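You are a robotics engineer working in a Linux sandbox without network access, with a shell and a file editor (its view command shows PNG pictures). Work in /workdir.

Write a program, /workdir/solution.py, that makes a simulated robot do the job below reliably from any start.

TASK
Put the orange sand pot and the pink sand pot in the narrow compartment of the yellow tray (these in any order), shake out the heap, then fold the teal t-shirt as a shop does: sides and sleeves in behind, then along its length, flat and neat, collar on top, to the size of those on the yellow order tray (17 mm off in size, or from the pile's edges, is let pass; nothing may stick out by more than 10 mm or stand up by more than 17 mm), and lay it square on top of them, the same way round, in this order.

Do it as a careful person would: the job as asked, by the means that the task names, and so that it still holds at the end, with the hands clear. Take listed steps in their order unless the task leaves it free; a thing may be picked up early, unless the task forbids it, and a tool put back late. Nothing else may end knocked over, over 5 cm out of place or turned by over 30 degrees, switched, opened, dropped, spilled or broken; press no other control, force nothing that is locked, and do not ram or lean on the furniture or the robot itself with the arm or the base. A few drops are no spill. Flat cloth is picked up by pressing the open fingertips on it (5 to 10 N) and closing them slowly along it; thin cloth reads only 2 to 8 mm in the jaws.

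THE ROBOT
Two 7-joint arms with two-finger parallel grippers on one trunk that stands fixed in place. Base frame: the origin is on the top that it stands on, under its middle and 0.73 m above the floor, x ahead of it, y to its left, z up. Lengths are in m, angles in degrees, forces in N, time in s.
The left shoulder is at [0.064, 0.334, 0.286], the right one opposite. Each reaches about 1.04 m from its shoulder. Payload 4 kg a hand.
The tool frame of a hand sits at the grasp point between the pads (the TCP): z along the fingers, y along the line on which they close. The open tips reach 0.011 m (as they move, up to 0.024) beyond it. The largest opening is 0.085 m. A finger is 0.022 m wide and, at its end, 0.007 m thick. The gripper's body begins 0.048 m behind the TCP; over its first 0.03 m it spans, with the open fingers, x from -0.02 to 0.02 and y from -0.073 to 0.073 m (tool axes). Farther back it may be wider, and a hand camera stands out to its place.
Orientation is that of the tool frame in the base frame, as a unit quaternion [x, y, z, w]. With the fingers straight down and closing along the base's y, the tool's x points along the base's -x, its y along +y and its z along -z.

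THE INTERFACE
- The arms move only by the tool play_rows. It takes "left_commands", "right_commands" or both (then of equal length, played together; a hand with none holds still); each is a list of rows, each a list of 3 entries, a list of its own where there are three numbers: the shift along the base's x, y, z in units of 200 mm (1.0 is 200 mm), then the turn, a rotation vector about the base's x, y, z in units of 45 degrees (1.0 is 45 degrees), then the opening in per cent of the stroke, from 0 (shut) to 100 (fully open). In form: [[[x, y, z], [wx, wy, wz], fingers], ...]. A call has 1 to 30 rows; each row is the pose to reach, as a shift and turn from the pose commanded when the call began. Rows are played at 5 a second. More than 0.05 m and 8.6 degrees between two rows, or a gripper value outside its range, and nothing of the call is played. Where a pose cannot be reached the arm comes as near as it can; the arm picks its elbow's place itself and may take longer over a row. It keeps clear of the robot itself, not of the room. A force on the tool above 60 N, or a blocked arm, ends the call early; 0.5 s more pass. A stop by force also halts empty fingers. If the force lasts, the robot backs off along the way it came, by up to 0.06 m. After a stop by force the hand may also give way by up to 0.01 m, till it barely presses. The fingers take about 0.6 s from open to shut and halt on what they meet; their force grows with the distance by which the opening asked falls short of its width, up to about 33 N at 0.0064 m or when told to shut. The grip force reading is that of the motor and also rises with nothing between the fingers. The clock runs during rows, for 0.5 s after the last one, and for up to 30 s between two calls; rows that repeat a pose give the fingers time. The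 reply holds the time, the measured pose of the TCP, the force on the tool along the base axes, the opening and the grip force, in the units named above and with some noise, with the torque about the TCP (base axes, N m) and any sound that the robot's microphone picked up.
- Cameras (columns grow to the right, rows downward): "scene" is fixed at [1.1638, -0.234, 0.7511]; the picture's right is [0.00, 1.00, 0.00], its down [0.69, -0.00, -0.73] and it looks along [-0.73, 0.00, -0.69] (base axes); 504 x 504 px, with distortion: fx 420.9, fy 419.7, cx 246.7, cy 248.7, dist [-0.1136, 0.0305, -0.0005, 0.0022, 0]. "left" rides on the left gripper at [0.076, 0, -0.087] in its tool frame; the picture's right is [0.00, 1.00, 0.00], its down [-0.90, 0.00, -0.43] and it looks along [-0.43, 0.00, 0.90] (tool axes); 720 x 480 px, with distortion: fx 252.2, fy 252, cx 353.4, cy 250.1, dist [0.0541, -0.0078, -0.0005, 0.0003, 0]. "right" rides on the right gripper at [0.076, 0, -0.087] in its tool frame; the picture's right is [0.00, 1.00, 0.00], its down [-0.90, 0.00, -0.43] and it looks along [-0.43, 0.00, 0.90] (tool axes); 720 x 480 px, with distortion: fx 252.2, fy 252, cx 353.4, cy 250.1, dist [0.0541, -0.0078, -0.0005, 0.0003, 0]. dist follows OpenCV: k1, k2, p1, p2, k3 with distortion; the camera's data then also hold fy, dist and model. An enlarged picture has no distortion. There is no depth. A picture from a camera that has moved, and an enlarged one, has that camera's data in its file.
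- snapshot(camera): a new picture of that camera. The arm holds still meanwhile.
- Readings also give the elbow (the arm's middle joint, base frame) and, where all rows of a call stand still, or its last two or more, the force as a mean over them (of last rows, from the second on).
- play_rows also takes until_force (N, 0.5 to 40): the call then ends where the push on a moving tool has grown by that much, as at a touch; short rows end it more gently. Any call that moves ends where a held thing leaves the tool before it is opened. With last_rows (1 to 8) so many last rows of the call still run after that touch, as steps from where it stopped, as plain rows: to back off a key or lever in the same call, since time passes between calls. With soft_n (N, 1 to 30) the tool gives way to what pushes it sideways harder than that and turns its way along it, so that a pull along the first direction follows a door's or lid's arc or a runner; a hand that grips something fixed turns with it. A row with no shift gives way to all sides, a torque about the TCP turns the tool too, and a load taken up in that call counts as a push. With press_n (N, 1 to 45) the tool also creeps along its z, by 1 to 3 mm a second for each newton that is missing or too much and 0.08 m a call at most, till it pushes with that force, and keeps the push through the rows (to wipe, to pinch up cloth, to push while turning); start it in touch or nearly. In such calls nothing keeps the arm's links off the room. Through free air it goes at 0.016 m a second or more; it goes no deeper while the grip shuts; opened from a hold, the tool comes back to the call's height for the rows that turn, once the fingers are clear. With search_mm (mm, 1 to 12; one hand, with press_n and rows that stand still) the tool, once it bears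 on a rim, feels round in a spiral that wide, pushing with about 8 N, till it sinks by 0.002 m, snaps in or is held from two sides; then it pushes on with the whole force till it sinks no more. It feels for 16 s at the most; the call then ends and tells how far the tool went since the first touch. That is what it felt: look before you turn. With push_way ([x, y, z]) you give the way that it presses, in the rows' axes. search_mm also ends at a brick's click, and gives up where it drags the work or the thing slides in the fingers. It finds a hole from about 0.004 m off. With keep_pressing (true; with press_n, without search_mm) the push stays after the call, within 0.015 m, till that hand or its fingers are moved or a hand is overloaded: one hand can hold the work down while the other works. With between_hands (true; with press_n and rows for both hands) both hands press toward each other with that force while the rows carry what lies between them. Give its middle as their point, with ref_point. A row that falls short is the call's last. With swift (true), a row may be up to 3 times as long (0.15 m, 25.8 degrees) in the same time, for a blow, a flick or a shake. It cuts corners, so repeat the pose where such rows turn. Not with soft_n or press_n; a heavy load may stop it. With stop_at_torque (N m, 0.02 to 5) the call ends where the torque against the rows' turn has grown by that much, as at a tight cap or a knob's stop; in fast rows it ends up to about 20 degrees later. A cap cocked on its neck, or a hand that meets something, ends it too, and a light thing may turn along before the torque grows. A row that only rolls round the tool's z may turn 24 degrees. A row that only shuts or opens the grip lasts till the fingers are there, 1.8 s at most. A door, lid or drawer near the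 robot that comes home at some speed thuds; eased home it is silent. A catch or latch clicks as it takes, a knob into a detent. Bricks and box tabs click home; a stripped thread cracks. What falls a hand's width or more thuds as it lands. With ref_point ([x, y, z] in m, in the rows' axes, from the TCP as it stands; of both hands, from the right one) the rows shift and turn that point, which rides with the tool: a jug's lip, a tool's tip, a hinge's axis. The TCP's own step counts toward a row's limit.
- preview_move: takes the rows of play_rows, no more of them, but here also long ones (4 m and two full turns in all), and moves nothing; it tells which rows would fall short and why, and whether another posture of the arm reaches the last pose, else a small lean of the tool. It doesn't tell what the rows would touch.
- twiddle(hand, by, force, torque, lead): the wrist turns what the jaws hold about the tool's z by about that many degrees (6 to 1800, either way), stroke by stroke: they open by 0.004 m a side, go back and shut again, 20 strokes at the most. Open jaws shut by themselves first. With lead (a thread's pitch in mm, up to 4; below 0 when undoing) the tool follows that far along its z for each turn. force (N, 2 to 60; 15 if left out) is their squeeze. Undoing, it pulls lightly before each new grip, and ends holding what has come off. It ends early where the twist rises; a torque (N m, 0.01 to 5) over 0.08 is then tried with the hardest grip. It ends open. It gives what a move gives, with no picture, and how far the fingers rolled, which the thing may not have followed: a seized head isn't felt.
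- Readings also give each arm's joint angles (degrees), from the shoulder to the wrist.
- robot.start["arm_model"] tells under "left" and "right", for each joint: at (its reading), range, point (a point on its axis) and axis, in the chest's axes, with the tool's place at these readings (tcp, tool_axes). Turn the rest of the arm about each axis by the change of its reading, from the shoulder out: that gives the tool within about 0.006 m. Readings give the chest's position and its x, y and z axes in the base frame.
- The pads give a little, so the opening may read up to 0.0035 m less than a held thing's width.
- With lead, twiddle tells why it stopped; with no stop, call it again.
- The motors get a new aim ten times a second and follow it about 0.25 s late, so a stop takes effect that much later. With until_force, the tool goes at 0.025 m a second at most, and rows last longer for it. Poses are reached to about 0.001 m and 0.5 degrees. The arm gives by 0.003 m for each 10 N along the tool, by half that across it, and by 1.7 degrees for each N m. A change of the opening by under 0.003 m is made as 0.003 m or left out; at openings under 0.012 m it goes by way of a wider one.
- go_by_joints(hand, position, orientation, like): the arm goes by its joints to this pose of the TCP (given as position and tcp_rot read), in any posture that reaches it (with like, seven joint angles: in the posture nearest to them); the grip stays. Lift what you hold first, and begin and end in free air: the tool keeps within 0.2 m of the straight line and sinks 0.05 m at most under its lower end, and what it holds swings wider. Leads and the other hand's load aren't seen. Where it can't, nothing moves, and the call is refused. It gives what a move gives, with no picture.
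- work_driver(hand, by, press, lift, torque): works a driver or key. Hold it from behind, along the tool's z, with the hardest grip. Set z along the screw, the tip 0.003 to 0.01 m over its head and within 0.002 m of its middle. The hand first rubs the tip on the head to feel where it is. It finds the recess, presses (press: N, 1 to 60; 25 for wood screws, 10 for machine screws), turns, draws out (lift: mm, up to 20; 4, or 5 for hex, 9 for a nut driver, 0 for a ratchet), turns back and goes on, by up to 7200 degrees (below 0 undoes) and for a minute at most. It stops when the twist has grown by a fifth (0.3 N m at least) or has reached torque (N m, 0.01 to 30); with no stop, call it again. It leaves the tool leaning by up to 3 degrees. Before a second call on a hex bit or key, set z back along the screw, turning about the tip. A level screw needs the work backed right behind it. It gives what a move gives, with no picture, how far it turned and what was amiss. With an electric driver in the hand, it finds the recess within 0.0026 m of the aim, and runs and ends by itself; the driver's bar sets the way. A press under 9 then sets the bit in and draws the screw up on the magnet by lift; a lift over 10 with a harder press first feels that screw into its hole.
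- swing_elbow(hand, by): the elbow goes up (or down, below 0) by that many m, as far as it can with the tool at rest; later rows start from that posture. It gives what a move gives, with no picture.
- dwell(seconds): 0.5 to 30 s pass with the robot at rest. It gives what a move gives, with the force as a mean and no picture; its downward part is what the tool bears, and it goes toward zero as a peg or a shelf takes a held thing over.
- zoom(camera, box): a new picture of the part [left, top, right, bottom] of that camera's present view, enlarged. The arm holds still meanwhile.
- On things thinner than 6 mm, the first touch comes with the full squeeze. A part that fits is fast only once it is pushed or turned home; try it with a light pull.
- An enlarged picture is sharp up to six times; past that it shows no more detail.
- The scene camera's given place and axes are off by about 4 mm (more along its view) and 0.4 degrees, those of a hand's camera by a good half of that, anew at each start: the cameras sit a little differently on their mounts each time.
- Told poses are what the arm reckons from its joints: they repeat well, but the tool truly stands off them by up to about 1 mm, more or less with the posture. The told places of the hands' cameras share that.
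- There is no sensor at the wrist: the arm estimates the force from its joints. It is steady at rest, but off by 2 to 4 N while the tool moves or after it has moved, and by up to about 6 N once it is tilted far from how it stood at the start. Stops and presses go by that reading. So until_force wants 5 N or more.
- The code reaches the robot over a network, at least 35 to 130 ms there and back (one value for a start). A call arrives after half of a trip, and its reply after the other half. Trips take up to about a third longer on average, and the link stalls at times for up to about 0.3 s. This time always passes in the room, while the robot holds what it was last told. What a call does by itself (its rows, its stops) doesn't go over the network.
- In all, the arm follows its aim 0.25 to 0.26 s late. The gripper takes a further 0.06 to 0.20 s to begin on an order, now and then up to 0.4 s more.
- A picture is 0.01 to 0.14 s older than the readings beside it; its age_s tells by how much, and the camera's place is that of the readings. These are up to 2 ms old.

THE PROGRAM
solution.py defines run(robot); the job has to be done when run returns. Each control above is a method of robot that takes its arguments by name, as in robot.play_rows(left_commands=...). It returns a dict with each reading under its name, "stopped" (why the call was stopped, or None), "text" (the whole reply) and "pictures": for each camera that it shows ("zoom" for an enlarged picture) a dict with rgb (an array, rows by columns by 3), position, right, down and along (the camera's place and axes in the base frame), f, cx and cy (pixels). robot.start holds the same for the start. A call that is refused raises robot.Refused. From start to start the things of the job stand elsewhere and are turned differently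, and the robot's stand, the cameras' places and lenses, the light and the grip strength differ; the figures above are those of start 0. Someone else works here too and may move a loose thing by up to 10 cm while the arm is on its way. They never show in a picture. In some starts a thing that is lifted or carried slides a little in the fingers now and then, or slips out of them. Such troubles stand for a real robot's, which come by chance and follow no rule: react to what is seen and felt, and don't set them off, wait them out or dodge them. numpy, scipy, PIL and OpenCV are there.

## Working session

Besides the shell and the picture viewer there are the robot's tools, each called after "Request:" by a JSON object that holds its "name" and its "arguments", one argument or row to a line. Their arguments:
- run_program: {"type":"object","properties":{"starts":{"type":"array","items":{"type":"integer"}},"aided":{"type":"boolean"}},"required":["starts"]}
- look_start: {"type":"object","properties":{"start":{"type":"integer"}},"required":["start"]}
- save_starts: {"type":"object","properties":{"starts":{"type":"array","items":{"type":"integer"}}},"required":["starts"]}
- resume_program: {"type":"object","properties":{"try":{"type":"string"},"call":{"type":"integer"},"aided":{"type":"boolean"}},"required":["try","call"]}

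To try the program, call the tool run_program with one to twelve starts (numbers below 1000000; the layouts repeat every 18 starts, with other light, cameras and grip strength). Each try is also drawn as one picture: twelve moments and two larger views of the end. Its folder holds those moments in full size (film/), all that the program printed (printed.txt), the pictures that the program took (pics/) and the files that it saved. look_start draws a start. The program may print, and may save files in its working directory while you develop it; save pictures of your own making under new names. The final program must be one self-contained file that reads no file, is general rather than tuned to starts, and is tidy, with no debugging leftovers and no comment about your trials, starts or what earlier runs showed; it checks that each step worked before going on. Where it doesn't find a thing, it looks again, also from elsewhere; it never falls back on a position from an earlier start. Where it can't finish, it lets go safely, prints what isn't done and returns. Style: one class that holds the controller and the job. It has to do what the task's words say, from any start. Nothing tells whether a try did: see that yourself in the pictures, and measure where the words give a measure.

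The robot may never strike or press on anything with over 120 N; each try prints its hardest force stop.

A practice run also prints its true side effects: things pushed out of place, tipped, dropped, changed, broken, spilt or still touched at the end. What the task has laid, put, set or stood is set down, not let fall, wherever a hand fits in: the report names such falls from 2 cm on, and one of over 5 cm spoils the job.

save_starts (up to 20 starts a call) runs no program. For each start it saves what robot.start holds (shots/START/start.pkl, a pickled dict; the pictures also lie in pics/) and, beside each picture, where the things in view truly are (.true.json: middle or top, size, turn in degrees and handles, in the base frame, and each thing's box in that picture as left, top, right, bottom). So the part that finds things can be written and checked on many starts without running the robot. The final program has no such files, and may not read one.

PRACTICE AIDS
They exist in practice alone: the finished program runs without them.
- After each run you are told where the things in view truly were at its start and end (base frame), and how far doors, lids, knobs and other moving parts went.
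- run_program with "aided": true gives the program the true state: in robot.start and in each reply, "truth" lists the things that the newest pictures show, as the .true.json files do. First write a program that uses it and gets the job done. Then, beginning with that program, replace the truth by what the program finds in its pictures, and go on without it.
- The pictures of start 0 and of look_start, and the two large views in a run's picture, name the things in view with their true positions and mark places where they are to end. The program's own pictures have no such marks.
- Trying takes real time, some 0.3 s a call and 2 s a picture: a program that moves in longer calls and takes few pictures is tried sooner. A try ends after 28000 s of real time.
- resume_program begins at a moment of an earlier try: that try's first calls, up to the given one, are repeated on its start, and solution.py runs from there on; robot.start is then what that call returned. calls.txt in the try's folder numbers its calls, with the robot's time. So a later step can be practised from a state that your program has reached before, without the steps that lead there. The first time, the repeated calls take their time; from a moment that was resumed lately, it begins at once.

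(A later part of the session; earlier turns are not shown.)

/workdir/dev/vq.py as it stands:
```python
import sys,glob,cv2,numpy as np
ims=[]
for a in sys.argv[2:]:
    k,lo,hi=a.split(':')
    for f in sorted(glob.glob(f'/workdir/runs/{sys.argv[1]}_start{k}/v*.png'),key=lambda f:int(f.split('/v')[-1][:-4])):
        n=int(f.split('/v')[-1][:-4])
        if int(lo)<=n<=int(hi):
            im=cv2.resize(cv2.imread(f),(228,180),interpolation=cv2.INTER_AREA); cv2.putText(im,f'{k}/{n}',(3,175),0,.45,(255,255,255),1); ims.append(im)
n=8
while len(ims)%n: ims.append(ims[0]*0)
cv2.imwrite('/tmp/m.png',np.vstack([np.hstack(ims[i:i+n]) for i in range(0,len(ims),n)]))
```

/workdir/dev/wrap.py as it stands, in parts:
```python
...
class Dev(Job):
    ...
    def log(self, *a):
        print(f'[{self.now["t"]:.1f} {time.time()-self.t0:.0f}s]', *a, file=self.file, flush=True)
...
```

View /tmp/m.png

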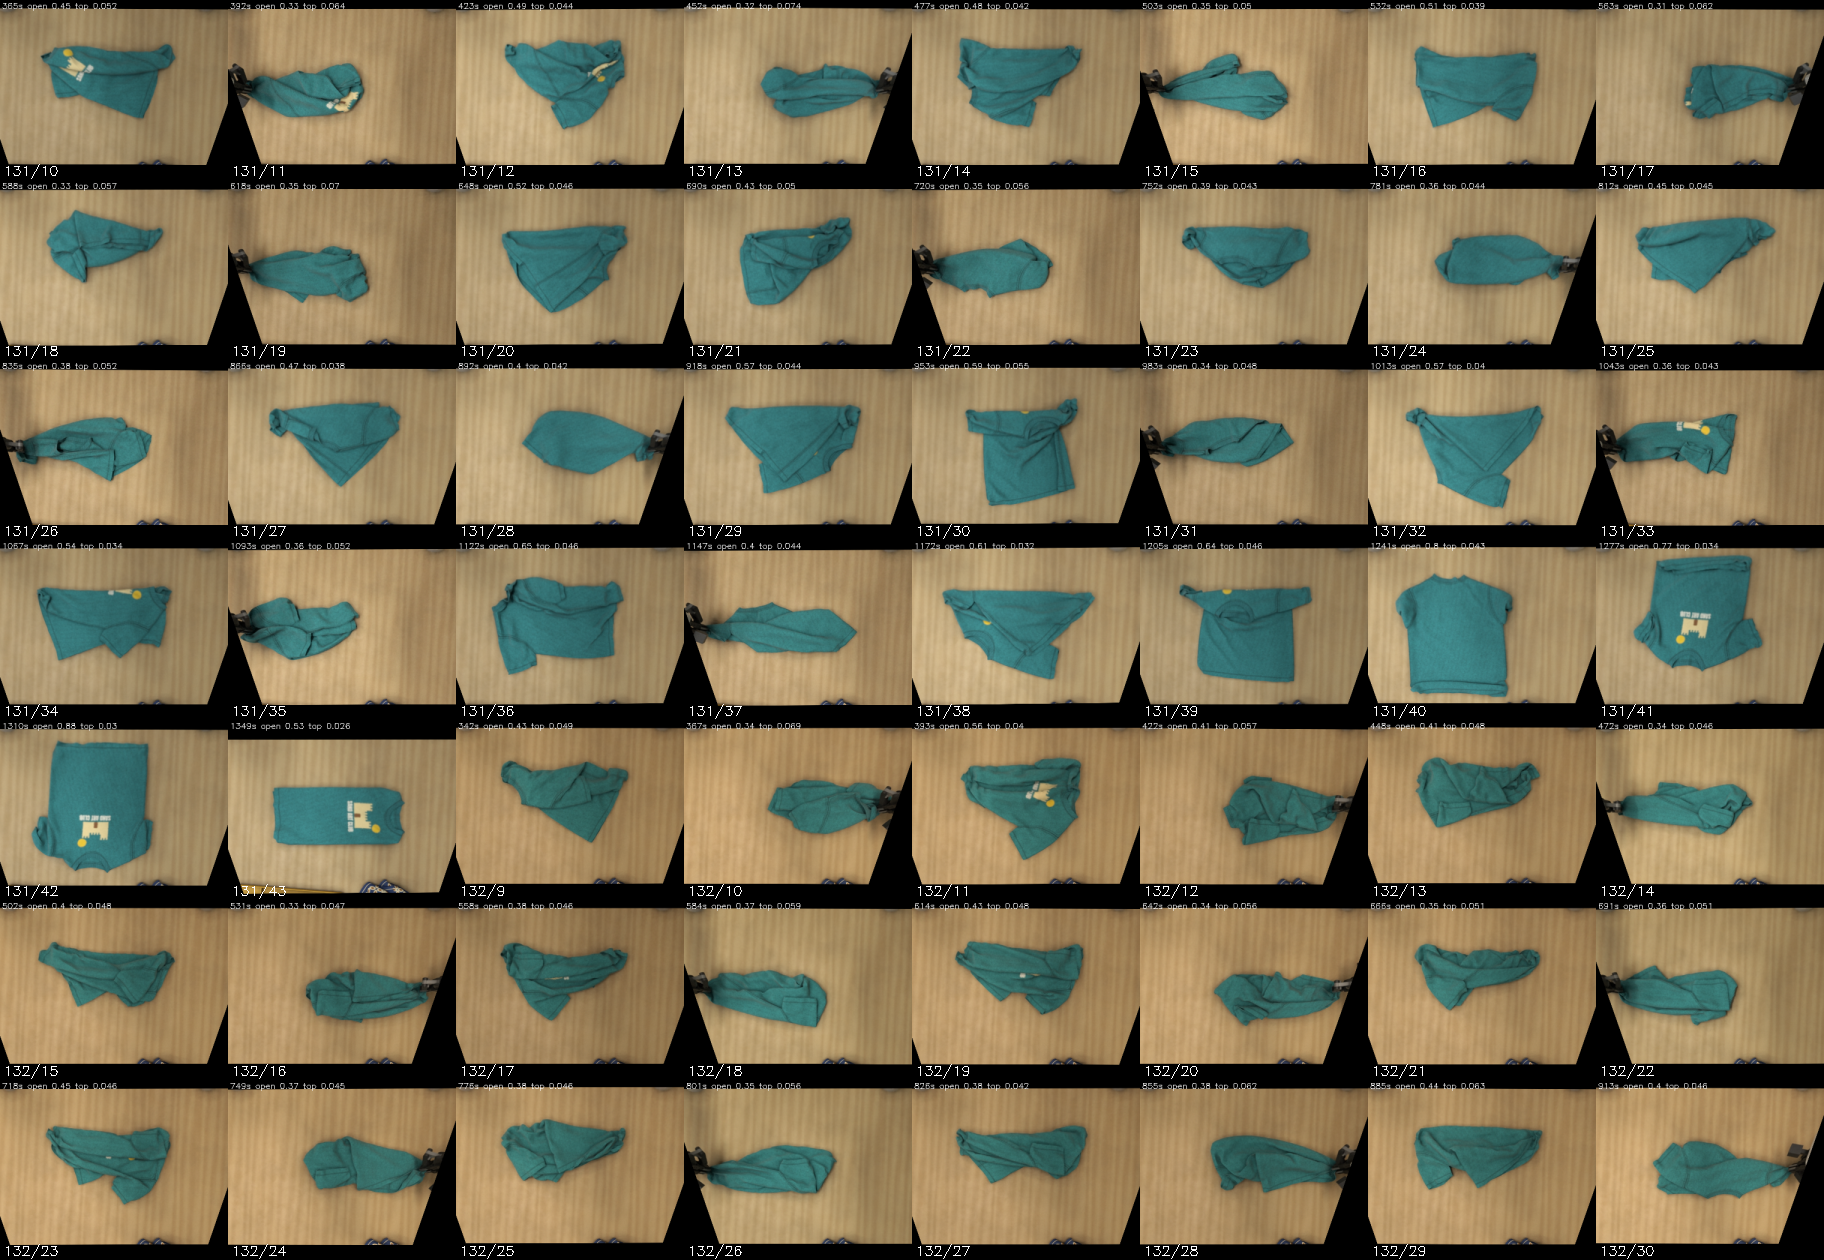

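```bash
cd /workdir/dev; python3 vq.py 028 124:10:17 125:12:21 126:11:17 127:11:26 129:11:17 130:9:15 133:7:14 134:15:29 135:9:22
```

```text
(no output)
```

View /tmp/m.png

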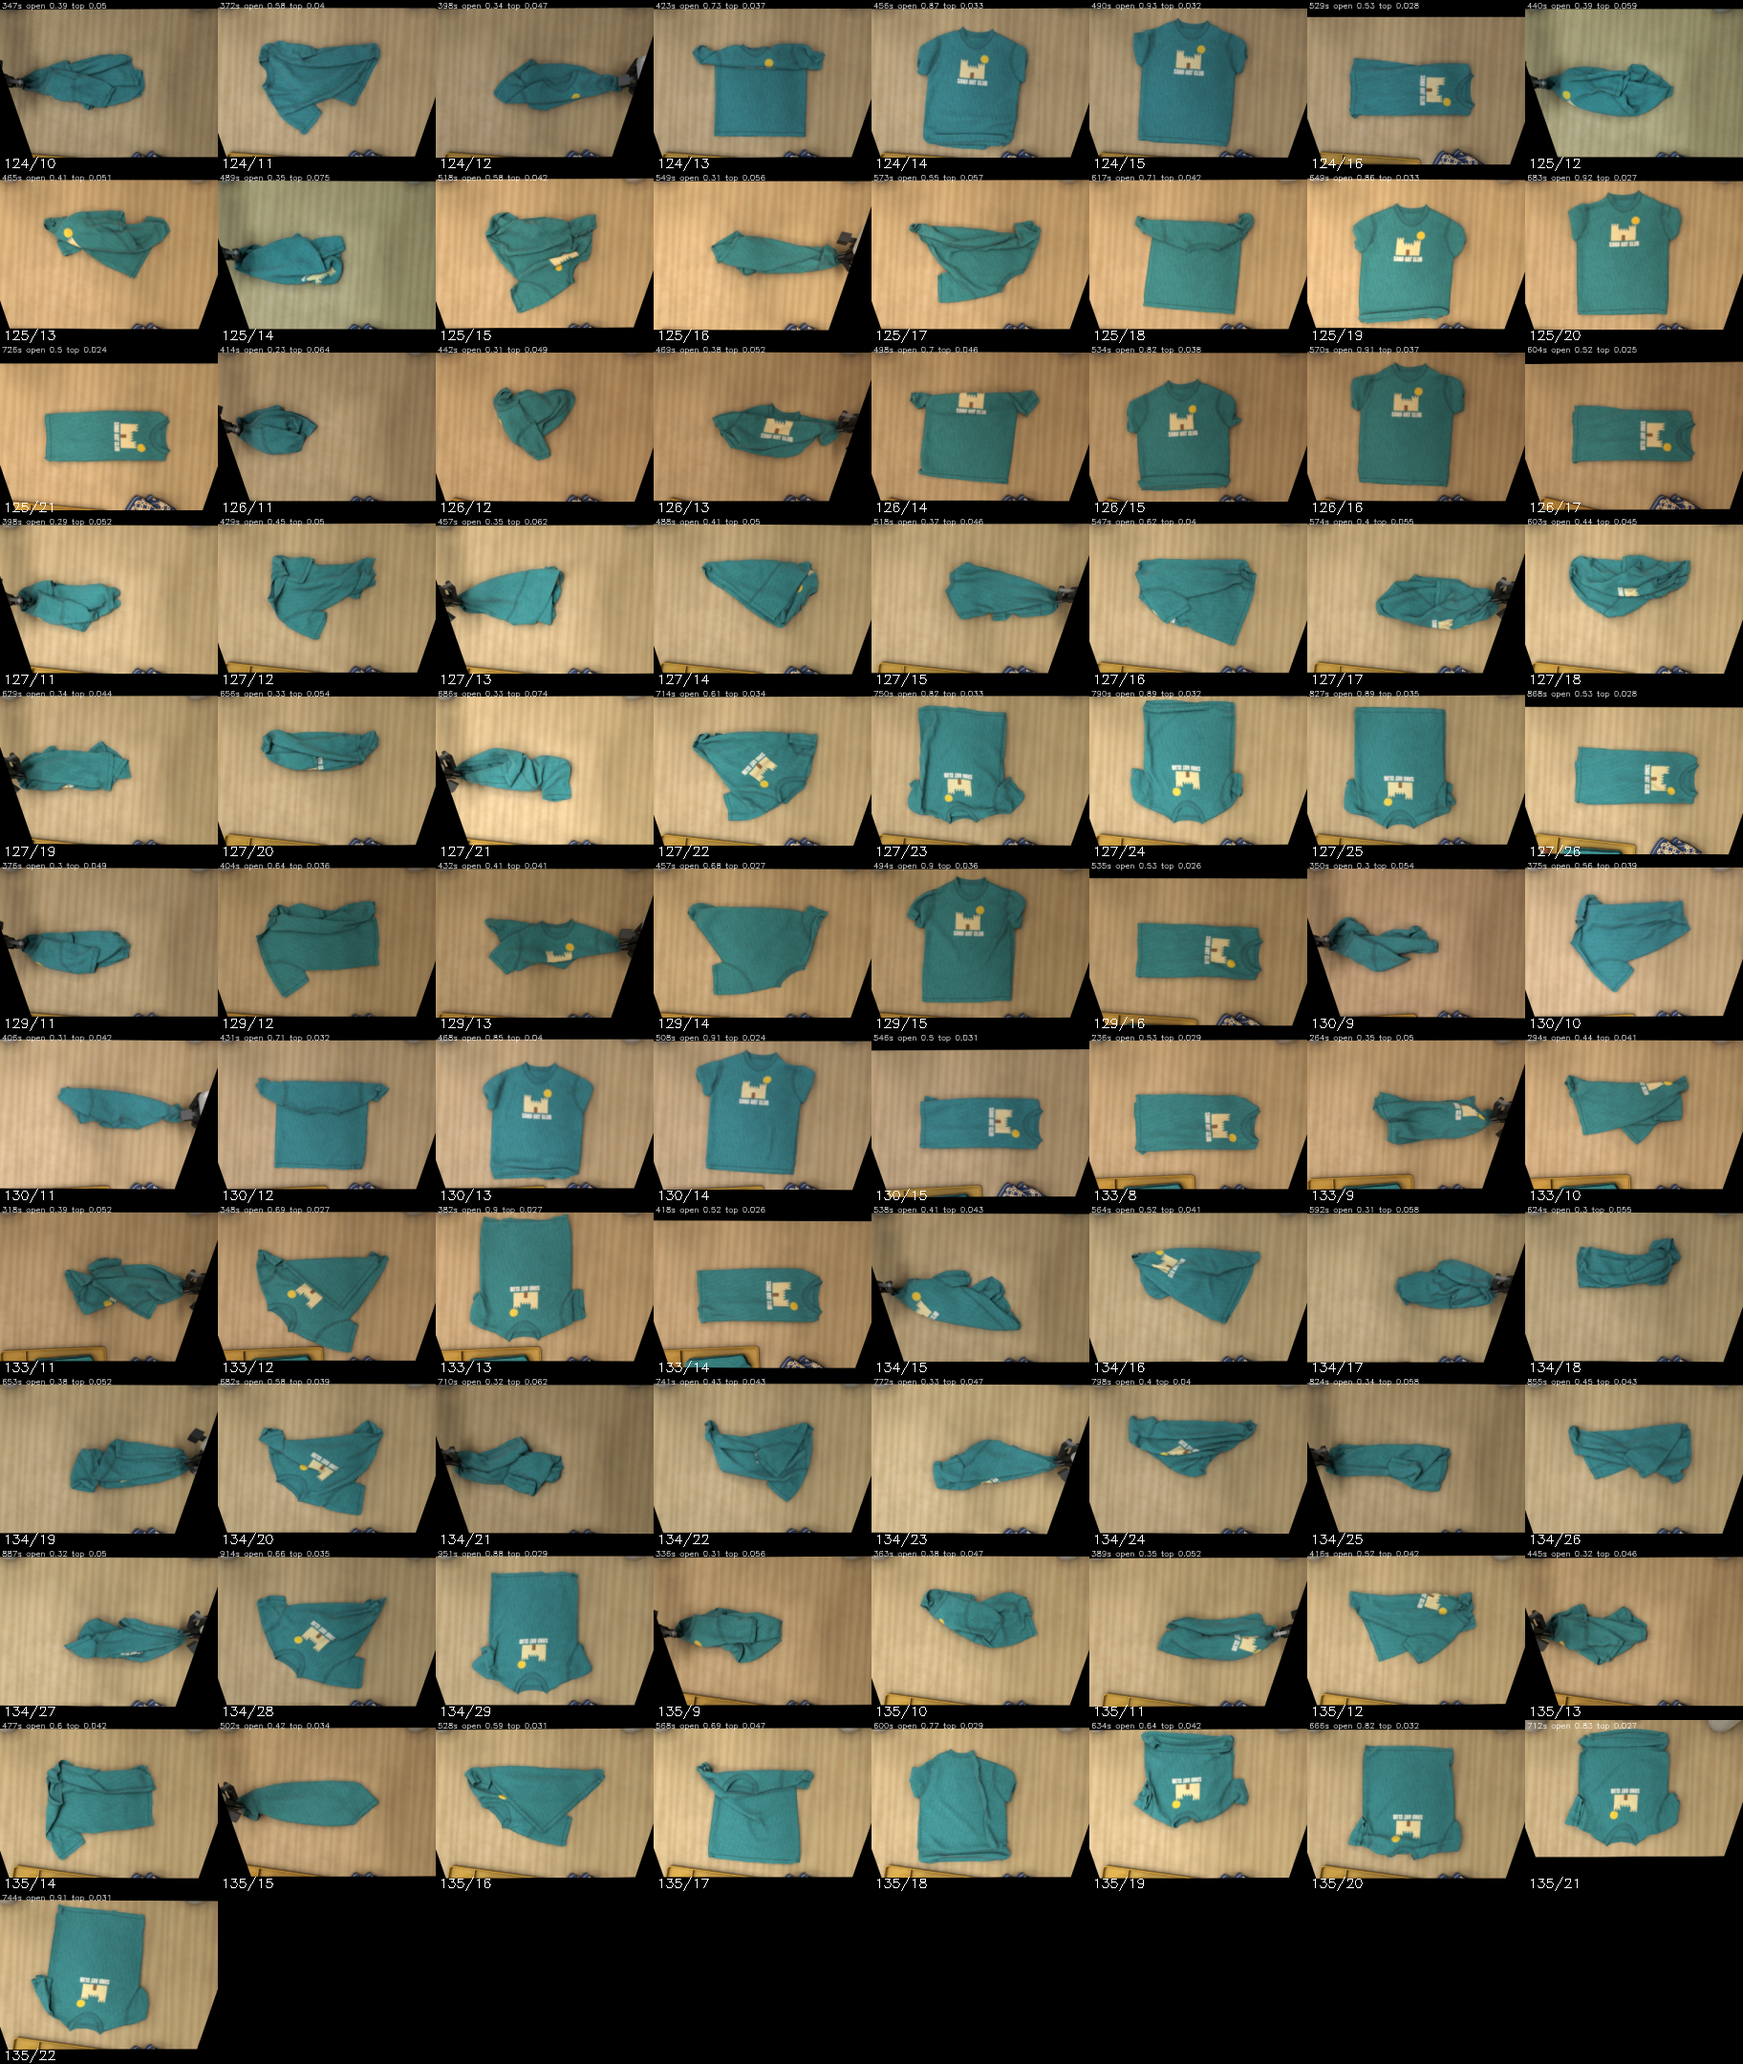

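```bash
cd /workdir/dev; cat > ee.py <<'EOF'
import sys,re,glob,numpy as np
for D in sorted(glob.glob(f'/workdir/runs/{sys.argv[1]}_start*'),key=lambda d:int(d.split('start')[1])):
    L=open(D+'/log.txt').read().split('\n'); t=None; mode=None; out=[]
    for l in L:
        if '] truth' in l: t=eval(l[l.index('{'):l.rindex('}')+1])
        if '>> take_ends' in l or '>> take_back' in l or '>> take_sleeves' in l: mode=l.split()[-1][5]; n=0; out.append(mode.upper()+':')
        if '>> shake_out' in l or '>> hang' in l or '>> fold' in l: mode=None
        if '] pinch' in l and mode:
            for h,p in eval(l[l.index('{'):l.index('}')+1]).items():
                d=[abs(complex(*c[:2])-p) for c in t['own_corners']]; k=int(np.argmin(d))
                held='*' if n==0 and mode=='e' and p.real<0.33 else ''
                out[-1]+=f"{held}{'HHSS'[k]}{d[k]*100:.0f} "; n+=1
        if '>> fold_sides' in l: out.append('F')
    print(D[-3:],'| '.join(out))
EOF
python3 ee.py 028
```

```text
124 E:*S2 S3 | F| B:H4 H2 | E:S3 H1 | F
125 E:*S0 H3 | S:S3 S3 | F| B:H2 H4 | E:*H3 S3 | E:S3 H3 | S:S3 S3 | F
126 E:*S1 H3 | F| B:H2 H1 | E:S2 S1 | F
127 E:*S1 H3 | F| B:H1 H2 | E:*H7 S4 | E:*H8 S6 | S:| E:*S17 H9 | E:*S15 H3 | E:*H5 S2 | F
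128 E:*S0 S1 | F| B:H3 
129 E:*S1 S2 | F| B:H3 H3 | S:| E:S2 H3 | F
130 E:*S1 S2 | F| B:S3 H0 | E:S3 S2 | F
131 E:*S1 S1 | F| B:H2 H1 | E:*H1 S3 | E:*H4 S6 | E:*H2 S9 | S:| E:*H7 S3 | E:*H6 S1 | S:S1 S5 | E:*S1 H2 | E:*S1 H2 | E:*S3 H3 | E:*S3 H2 | S:S1 S3 | E:*S1 H3 | E:*H3 S12 | S:| E:*S17 H2 | S:| E:S1 H3 | S:S4 S3 | F
132 E:*S1 H3 | F| B:H1 H2 | E:*S3 H2 | E:*H4 S7 | E:*H6 S6 | E:*H3 S1 | E:*H5 S1 | E:*H4 S7 | E:*H5 S1 | E:*H3 S5 | E:*H2 S6 | E:*H2 S13 | E:S2 S2 | F
133 E:*S1 S2 | F| B:| S:| E:S8 H3 | E:*H2 S2 | F
134 E:*S1 H3 | E:H3 S3 | E:S2 S2 | F| B:H1 H1 | S:| E:*S13 H6 | E:H3 S3 | E:*H5 S9 | E:*H1 S5 | E:*H3 S5 | E:*H3 S3 | F
135 E:*S1 S1 | F| B:H0 H4 | E:*S16 H2 | S:| E:*S9 H2 | E:S3 H3 | S:S1 S2 | F
```

```bash
cd /workdir/dev; wc -l final.py; sed -n 1,420p final.py
```

```text
934 final.py
"""Put the sand pots away, shake out the t-shirt, fold it and lay it on the pile.

Places on the table are complex numbers x + iy in the base frame. Places on the shirt are
complex too: the way down from the collar + i times the way across from its middle. Places on
the pile count from its middle: the way toward its collar + i times the way across.
A hand's pose is [place of the fingertips, their height, yaw, lean, opening].
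"""
from types import SimpleNamespace

import cv2
import numpy as np
from scipy.spatial.transform import Rotation

SIDE = {'left': 1, 'right': -1}
OTHER = {'left': 'right', 'right': 'left'}
SHOULDER = {'left': 0.064 + 0.334j, 'right': 0.064 - 0.334j}
SHOULDER_Z, UPPER_ARM, FOREARM, HAND, TIP = 0.286, 0.421, 0.314, 0.3335, 0.024
POSE_KEYS = ('at', 'z', 'yaw', 'lean', 'grip')

HALF_OUTLINE = np.array([0.012, 0.010 + 0.025j, 0.054j, 0.012 + 0.064j, 0.048 + 0.138j, 0.085 + 0.200j,
                         0.126 + 0.249j, 0.198 + 0.200j, 0.186 + 0.162j, 0.437 + 0.158j])
OUTLINE = np.r_[HALF_OUTLINE, HALF_OUTLINE[:0:-1].conj()]
BODY = OUTLINE[np.abs(OUTLINE.imag) < 0.17]
SLEEVE_TIP, HEM_CORNER = HALF_OUTLINE[6], HALF_OUTLINE[-1]
LENGTH = HEM_CORNER.real
GRIPS = {'hem': (HEM_CORNER, -0.707 - 0.707j, 0.024), 'shoulders': (0.044 + 0.13j, 0.912 - 0.41j, 0.018)}

POT, TRAY_RIM, TRAY_FLOOR, NARROW_FROM_END = 0.044, 0.016, 0.004, 0.045
PILE_EDGE, PILE_TOP, PACK_TOP, SOFT_EDGES = 0.033, 0.046, 0.067, 0.006 + 0.005j

CELL, MAP_CORNER, MAP_SHAPE = 0.002, -0.02 - 0.50j, (520, 500)
MAP = MAP_CORNER + CELL * (np.arange(MAP_SHAPE[0])[:, None] + 1j * np.arange(MAP_SHAPE[1]))
PACK = np.arange(-0.15, 0.15, 0.001) + 1j * np.arange(-0.135, 0.135, 0.001)[:, None]

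STROKE, PINCH, WIDE_PINCH, FRICTION = 0.085, 40, 85, 0.6
STRIP_TOP, FOLD_DEPTH = 0.39 + 0.24j, 0.228
LEAN0, TURN = (21, 13), 3.3

MAY_BE_OFF, MAY_STICK_OUT, MAY_STAND_UP, MAY_CREASE = 0.017, 0.010, 0.017, 0.045
ALLOWANCES = (0.8, 0.8, 0.85, 0.9, 0.95, 1.0, 1.0, 1.0)


class Failed(Exception):
    """The job cannot go on."""


class Slipped(Exception):
    """A step with the cloth went wrong, and may be tried again."""


def unit(v):
    return v / (np.abs(v) + 1e-12)


def degrees(v):
    return np.degrees(np.angle(v))


def cells(places, cell=CELL):
    q = (np.asarray(places) - MAP_CORNER) / cell
    return np.stack([q.imag, q.real], -1)


def places(pixels):
    pixels = np.asarray(pixels, float).reshape(-1, 2)
    return MAP_CORNER + (pixels[:, 1] + 1j * pixels[:, 0]) * CELL


def disc(radius):
    return cv2.getStructuringElement(cv2.MORPH_ELLIPSE, (2 * radius + 1, 2 * radius + 1))


class Job:
    def __init__(self, robot):
        self.robot = robot
        self.now = robot.start
        self.grip = {hand: 100.0 for hand in SIDE}
        self.wood = {}
        self.tray = self.pile = None

    # ---------------------------------------------------------------- moving

    @staticmethod
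    def rotation(yaw, lean):
        swing = Rotation.from_rotvec(np.radians([lean.imag, -lean.real, 0]))
        return swing * Rotation.from_euler('z', yaw.real, degrees=True) * Rotation.from_quat([0, 1, 0, 0])

    def tool(self, pose):
        turn = self.rotation(pose[2], pose[3])
        return np.array([pose[0].real, pose[0].imag, pose[1].real]) - turn.apply([0, 0, TIP]), turn

    def pose(self, hand):
        turn = Rotation.from_quat(self.now[hand + '_tcp_rot'])
        x, y, z = turn.apply([0, 0, 1])
        tip = np.array(self.now[hand + '_position']) + TIP * np.array([x, y, z])
        at = complex(tip[0], tip[1])
        lean = unit(complex(x, y)) * np.degrees(np.arccos(np.clip(-z, -1, 1)))
        yaw = -np.degrees((self.rotation(0, lean).inv() * turn).as_rotvec()[2])
        bearing = degrees(at - SHOULDER[hand])
        return np.array([at, tip[2], (yaw - bearing) % 360 + bearing, lean, self.grip[hand]])

    def holds(self, *hands):
        return all(0.0008 < self.now[hand + '_finger_gap'] < 0.02 for hand in hands)

    @staticmethod
    def within_reach(hand, pose):
        """The pose, leant as little as the arm needs to get there."""
        at, z, lean = pose[0], pose[1].real, pose[3]
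        leans = lean + unit(at - SHOULDER[hand]) * np.array(sorted(np.arange(-45, 90, 0.5), key=abs))
        tilt = np.radians(np.abs(leans))
        sideways = unit(leans) * np.sin(tilt)
        wrist = at - HAND * sideways - SHOULDER[hand]
        rise = z + HAND * np.cos(tilt) - SHOULDER_Z
        span = np.hypot(np.abs(wrist), rise)
        slope = np.arctan2(rise, np.abs(wrist)) - np.arccos(
            np.clip((FOREARM ** 2 + span ** 2 - UPPER_ARM ** 2) / (2 * FOREARM * span), -1, 1))
        bend = np.cos(slope) * (sideways / unit(wrist)).real - np.sin(slope) * np.cos(tilt)
        fine = (span > 0.254) & (span < 0.712) & (bend > np.cos(np.radians(109)))
        least = np.argmax(fine)
        bearing = degrees(wrist[least])
        return np.array([at, z, np.clip(pose[2].real, bearing + 10, bearing + 350), leans[least], pose[4]])

    def rows_between(self, start, end, step, turn):
        count = max(1, int(max(abs(end[hand][0] - start[hand][0]) for hand in end) / step))
        while count < 150:
            rows = {hand: [start[hand] + (end[hand] - start[hand]) * k / count for k in range(count + 1)] for hand in end}
            rows = {hand: [r[0]] + [self.within_reach(hand, p) for p in r[1:-1]] + [r[-1]] for hand, r in rows.items()}
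            tools = [[self.tool(p) for p in r] for r in rows.values()]
            if all(np.linalg.norm(b[0] - a[0]) <= step and np.degrees((b[1] * a[1].inv()).magnitude()) <= turn
                   for t in tools for a, b in zip(t, t[1:])):
                return {hand: r[1:] for hand, r in rows.items()}
            count += 1 + count // 12
        raise Failed('there is no smooth way for the arms')

    def move(self, *legs, step=0.047, rest=0, **options):
        """Play legs of the form {hand: {pose key: value}} in one go. True if the hands got there."""
        hands = [hand for hand in SIDE if any(hand in leg for leg in legs)]
        turn = 8.0
        if options.get('swift'):
            step, turn = 0.14, 24.0
        poses = {hand: self.pose(hand) for hand in hands}
        tracks = {hand: [pose] for hand, pose in poses.items()}
        for leg in legs:
            goals = {}
            for hand in hands:
                wish = leg.get(hand, {})
                goal = np.array([wish.get(key, value) for key, value in zip(POSE_KEYS, poses[hand])], complex)
                if 'at' in wish:
                    goal[3] = wish.get('lean', 0)
                goals[hand] = self.within_reach(hand, goal) if 'at' in wish or 'z' in wish else goal
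            for hand, rows in self.rows_between(poses, goals, leg.get('step', step), turn).items():
                tracks[hand] += rows
            poses = goals
        tracks = {hand: track + track[-1:] * rest for hand, track in tracks.items()}
        for first in range(0, len(tracks[hands[0]]) - 1, 30):
            commands = {hand + '_commands': self.commands(track[first:first + 31]) for hand, track in tracks.items()}
            self.now = self.robot.play_rows(**commands, **options)
            self.grip.update({hand: commands[hand + '_commands'][-1][2] for hand in hands})
            if self.now['stopped']:
                return False
        return all(np.linalg.norm((self.pose(hand) - poses[hand])[:2]) < 0.012 for hand in hands)

    def commands(self, track):
        origin, facing = self.tool(track[0])
        rows, last = [], np.zeros(3)
        for pose in track[1:]:
            place, turn = self.tool(pose)
            short = (turn * facing.inv()).as_rotvec()
            long = short * (1 - 2 * np.pi / max(np.linalg.norm(short), 1e-9))
            last = min(short, long, key=lambda v: np.linalg.norm(v - last))
            rows.append([((place - origin) / 0.2).tolist(), (np.degrees(last) / 45).tolist(),
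                         float(np.clip(pose[4].real, 0, 100))])
        return rows

    def ready(self, hand, yaw):
        """Go by the joints to a posture with the elbow on top, from which rows reach the whole table."""
        at, yaw = 0.45 + 0.27j * SIDE[hand], np.clip(yaw, 25, 335)
        bearing = degrees(at - SHOULDER[hand])
        like = [-SIDE[hand] * bearing, 13, 0, 93, 0, 75, SIDE[hand] * (180 + bearing - yaw)]
        self.now = self.robot.go_by_joints(hand=hand, position=[at.real, at.imag, 0.3], like=[float(q) for q in like],
                                           orientation=self.rotation(yaw, 0).as_quat().tolist())

    @staticmethod
    def aside(hand):
        return {hand: dict(at=0.40 + 0.34j * SIDE[hand], z=0.2)}

    @staticmethod
    def yaw_margin(hand, at, yaw):
        """Degrees that the wrist can still turn either way."""
        return 175 - abs(yaw - degrees(at - SHOULDER[hand]) - 180)

    def yaw_for(self, hand, at, closing):
        return max((degrees(closing) + 90 + 180 * k for k in (-1, 0, 1, 2)), key=lambda yaw: self.yaw_margin(hand, at, yaw))

    @staticmethod
    def share(a, b):
        """Give two places to the hands so that the arms stay farthest apart."""
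        def room(pair):
            arms = [SHOULDER[hand] + (at - SHOULDER[hand]) * np.linspace(0, 1, 25) for hand, at in zip(SIDE, pair)]
            return np.abs(arms[0][:, None] - arms[1]).min()
        return ('left', 'right') if room((a, b)) > room((b, a)) else ('right', 'left')

    def pair(self, middle, axis, z, **more):
        return {hand: dict(at=middle + side * axis / 2, z=z, **{k: v[hand] for k, v in more.items()})
                for hand, side in SIDE.items()}

    def swing(self, middle, axis, z, yaws, leans=None, start=None):
        """Legs that take both hands to middle +- axis / 2, turning them about each other."""
        start = start or {hand: dict(zip(POSE_KEYS, self.pose(hand))) for hand in SIDE}
        left, right = start['left'], start['right']
        middle0, axis0 = (left['at'] + right['at']) / 2, left['at'] - right['at']
        change = np.log(axis / axis0)
        leans = leans or {hand: 0 for hand in SIDE}
        return [self.pair(middle0 + f * (middle - middle0), axis0 * np.exp(f * change), left['z'] + f * (z - left['z']),
                          yaw={hand: (1 - f) * start[hand]['yaw'] + f * yaws[hand] for hand in SIDE},
                          lean={hand: (1 - f) * start[hand].get('lean', 0) + f * leans[hand] for hand in SIDE})
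                for f in np.linspace(0, 1, 2 + int(abs(change.imag) / 0.26))[1:]]

    @staticmethod
    def laying_curve(length):
        """(way on, height) pairs along which cloth that hangs this far down lies down just taut."""
        heights = length * np.array([0.93, 0.8, 0.55, 0.3, 0.1])
        lying = length + FRICTION * heights - np.sqrt((length + FRICTION * heights) ** 2 - length ** 2 + heights ** 2)
        return [(0.0, length)] + list(zip(lying * (1 + FRICTION * np.arccosh(1 + heights / (FRICTION * lying))), heights))

    # ---------------------------------------------------------------- seeing

    def look(self, hand, at, height=0.43, lean=0.0):
        """A picture of the table round a place, free of the fingers."""
        tilt = np.radians(lean)
        camera = 0.076 * np.cos(tilt) - 0.111 * np.sin(tilt)
        middle = (height + 0.111) * (np.tan(tilt + 0.337) + np.tan(tilt - 0.576)) / 2
        if not self.holds(OTHER[hand]):
            self.move(self.aside(OTHER[hand]))
        self.move({hand: dict(at=at - camera - middle, z=height, yaw=180, lean=lean, grip=100)}, rest=1)
        return self.picture(hand)

    def picture(self, hand, down=0.12):
        """A picture from a hand, its colours balanced so that the table is grey. More down shows the fingers."""
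        camera = self.robot.start['pictures'][hand]
        f, cx, cy = camera['f'], camera['cx'], camera['cy']
        top, bottom = max(0, int(cy + (down - 1.12) * f)), int(cy + down * f)
        half = 0.75 * (bottom - top)
        picture = self.robot.zoom(camera=hand, box=[int(cx - half), top, int(cx + half), bottom])['pictures']['zoom']
        picture = dict(picture, rgb=cv2.GaussianBlur(np.asarray(picture['rgb'], np.float32), (0, 0), 0.8))
        if hand not in self.wood:
            view = self.top_view(picture, 0)
            colours = view[view[..., 0] > 10]
            self.wood[hand] = np.median(colours / colours[:, :1], axis=0)
        return dict(picture, rgb=picture['rgb'] / self.wood[hand])

    @staticmethod
    def top_view(picture, z, spots=MAP):
        """What a picture shows of a level plane, as a map; black where it shows nothing."""
        rays = np.stack([spots.real, spots.imag, np.full(spots.shape, z)], -1) - picture['position']
        depth = np.maximum(rays @ picture['along'], 1e-3)
        columns = picture['cx'] + picture['f'] * (rays @ picture['right']) / depth
        rows = picture['cy'] + picture['f'] * (rays @ picture['down']) / depth
        return cv2.remap(picture['rgb'], columns.astype(np.float32), rows.astype(np.float32), cv2.INTER_LINEAR)

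    @staticmethod
    def teal(view):
        red, green, blue = cv2.split(view)
        return ((green > 1.42 * red) & (blue < 1.7 * green) & (green > 20)).astype(np.uint8)

    @staticmethod
    def largest(mask):
        """The largest patch of a mask, with its holes filled."""
        contours = cv2.findContours(mask, cv2.RETR_EXTERNAL, cv2.CHAIN_APPROX_NONE)[0]
        patch = np.zeros_like(mask)
        return cv2.drawContours(patch, [max(contours, key=cv2.contourArea)], -1, 1, -1) if contours else patch

    @staticmethod
    def paint(canvas, polygon, value, cell=CELL):
        return cv2.fillPoly(canvas, [np.round(cells(polygon, cell) * 16).astype(np.int32)], value, shift=4)

    @staticmethod
    def unfolded(fit, points):
        """Table places of points on the shirt. A fit is [x, y, turn] + [fold's normal, its offset, x, y near it]."""
        return complex(fit[0], fit[1]) + (points - LENGTH / 2) * np.exp(1j * fit[2])

    @staticmethod
    def past_fold(fit, points):
        return ((points - complex(fit[5], fit[6])) / np.exp(1j * fit[3])).real - fit[4]

    def mirrored(self, fit, points):
        return points - 2 * np.exp(1j * fit[3]) * self.past_fold(fit, points)

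    def silhouette(self, fit, shape, cell):
        """The fitted shirt as a map: 1 where it has only a sleeve, 3 where it has its body."""
        canvas = np.zeros(shape, np.uint8)
        for outline, value in ((OUTLINE, 1), (BODY, 3)):
            flat = self.unfolded(fit, outline)
            self.paint(canvas, flat, value, cell)
            if len(fit) > 3:
                self.paint(canvas, self.mirrored(fit, flat), value, cell)
        if len(fit) > 3:
            beyond = complex(fit[5], fit[6]) + np.exp(1j * fit[3]) * (fit[4] + np.array([-1j, 1j, 1 + 1j, 1 - 1j]))
            self.paint(canvas, beyond, 0, cell)
        return canvas

    def best_fit(self, shirt, seeds, count):
        """Refine the most promising seeds. Gives the best (overlap, fit); a hidden sleeve costs little."""
        cloth = shirt.mask[::2, ::2].copy()
        bare = 2 * (shirt.seen[::2, ::2] & (1 - cloth))
        area = cv2.countNonZero(cloth)

        def overlap(fit):
            drawn = self.silhouette(fit, cloth.shape, 2 * CELL)
            both, total, missing = (cv2.countNonZero(m) for m in (drawn & cloth, drawn, drawn & bare))
            return both / (area + missing + 0.3 * (total - both - missing))

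        def refine(fit):
            fit, best = np.array(fit), overlap(fit)
            axes = np.eye(len(fit))[:5] * np.array([1, 1, 5, 5, 1, 0, 0])[:len(fit)]
            ways = list(axes) + [a + sign * b for i, a in enumerate(axes) for b in axes[:i] for sign in (1, -1)]
            for step in (0.012, 0.005, 0.002):
                before = 0
                while best > before:
                    before = best
                    for way in ways:
                        for trial in (fit + step * way, fit - step * way):
                            score = overlap(trial)
                            if score > best:
                                fit, best = trial, score
            return best, fit

        return max(map(refine, sorted(seeds, key=overlap)[-count:]), key=lambda result: result[0])

    def fit_outline(self, shirt):
        """The best (overlap, fit) of the shirt's outline, lying flat or with one fold."""
        middle, turns = shirt.points.mean(), np.radians(np.arange(0, 360, 10))
        fits = [self.best_fit(shirt, [[middle.real, middle.imag, turn] for turn in turns], 4)]
        hull = places(cv2.approxPolyDP(cv2.convexHull(cv2.findNonZero(shirt.mask)), 5, True))
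        for a, b in sorted(zip(hull, np.roll(hull, 1)), key=lambda edge: -abs(edge[0] - edge[1]))[:4]:
            near, normal = (a + b) / 2, 1j * unit(a - b)
            normal *= np.sign(((near - middle) / normal).real)
            local, seeds = (hull - near) / normal, []
            for turn in turns:
                shape = (OUTLINE - LENGTH / 2) * np.exp(1j * turn) / normal
                for along in (local.imag.min() - shape.imag.min(), local.imag.max() - shape.imag.max()):
                    for back in (0, 0.03):
                        at = near + normal * complex(local.real.min() - shape.real.min() - back, along)
                        seeds.append([at.real, at.imag, turn, np.angle(normal), -0.008, near.real, near.imag])
            fits.append(self.best_fit(shirt, seeds, 3))
        return max(fits, key=lambda result: result[0] + 0.03 * (len(result[1]) == 3))

    def shirt_in(self, picture, z):
        view = self.top_view(picture, z)
        seen = (view.sum(-1) > 10).astype(np.uint8)
        for parallax in (0, 0.04):
            self.paint(seen, self.footprint() + parallax * unit(self.pile.at - complex(*picture['position'][:2])), 0)
        teal = self.teal(view) & seen
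        mask = cv2.morphologyEx(self.largest(cv2.morphologyEx(teal, cv2.MORPH_CLOSE, disc(2))), cv2.MORPH_OPEN, disc(1))
        if mask.sum() * CELL ** 2 < 0.008:
            return None
        printed = cv2.erode(mask, disc(3)) & (1 - teal) & (view[..., 0] > 0.7 * np.median(view[..., 0][seen > 0]))
        return SimpleNamespace(view=view, mask=mask, seen=seen, points=places(cv2.findNonZero(mask)),
                               printed=places(cv2.findNonZero(printed)) if printed.sum() * CELL ** 2 > 0.0008 else None)

    def see_shirt(self, hand='right', at=0.36 + 0j, z=0.005):
        """Find the shirt on the table, looking again from elsewhere until all of it is in view."""
        others = [0.36 - 0.17j, 0.36 + 0.12j, 0.55 + 0.05j]
        shirt = None
        while others:
            shirt = self.shirt_in(self.look(hand, at), z) or shirt
            if shirt is None:
                at = others.pop(0)
                continue
            cut = cv2.dilate(shirt.mask, disc(2)) & (shirt.view.sum(-1) <= 10)
            if cut.sum() < 30 or len(others) < 3:
                break
            others.pop()
            at += 0.07 * unit(places(cv2.findNonZero(cut)).mean() - at)
        if shirt is None:
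            raise Slipped('the t-shirt is nowhere to be seen')
        return shirt

    # ---------------------------------------------------------------- cloth

    def pinch(self, spots, floor=0.0, opening=PINCH, afresh=True):
        """Pinch up cloth. spots: {hand: {at, yaw, inward}}."""
        for hand, spot in spots.items():
            if afresh and not self.holds(OTHER[hand]):
                self.ready(hand, spot['yaw'])
        for attempt in range(3):
            spots = {hand: {**spot, 'at': spot['at'] + (0.007 * spot['inward'] if attempt else 0)} for hand, spot in spots.items()}
            above = {hand: dict(spot, z=floor + (0.05 if attempt else 0.11), grip=opening + 8 * attempt) for hand, spot in spots.items()}
            if not (self.move(above) or self.move(above)):
                break
            self.move({hand: dict(spot, z=floor + 0.005) for hand, spot in spots.items()})
            self.move({hand: {} for hand in spots}, rest=2, press_n=7)
            self.move({hand: dict(grip=0) for hand in spots}, press_n=7)
            spots = {hand: spot for hand, spot in spots.items() if not self.holds(hand)}
            if not spots:
                return
        raise Slipped('the cloth could not be pinched up')

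    def carry(self, *legs, **options):
        """Move with cloth in hand, and make sure that it is still there."""
        hands = [hand for hand in SIDE if self.grip[hand] == 0]
        self.move(*legs, **options)
        if self.now['stopped'] or not self.holds(*hands):
            raise Slipped('the cloth slipped or caught on the way')

    def release(self, *hands, opening=PINCH):
        self.move({hand: dict(grip=opening) for hand in hands})
        self.withdraw(*hands)

    def withdraw(self, *hands):
        poses = {hand: self.pose(hand) for hand in hands}
        clear = {hand: dict(at=p[0] - 0.09 * unit(p[3]) * np.sin(np.radians(abs(p[3]))), z=p[1] + 0.09, lean=p[3])
                 for hand, p in poses.items()}
        for attempt in range(3):
            if self.move(clear):
                break

    @staticmethod
    def tip_spot(shirt, tip):
        """Where to pinch a tip of the cloth, and the way inward from there."""
```

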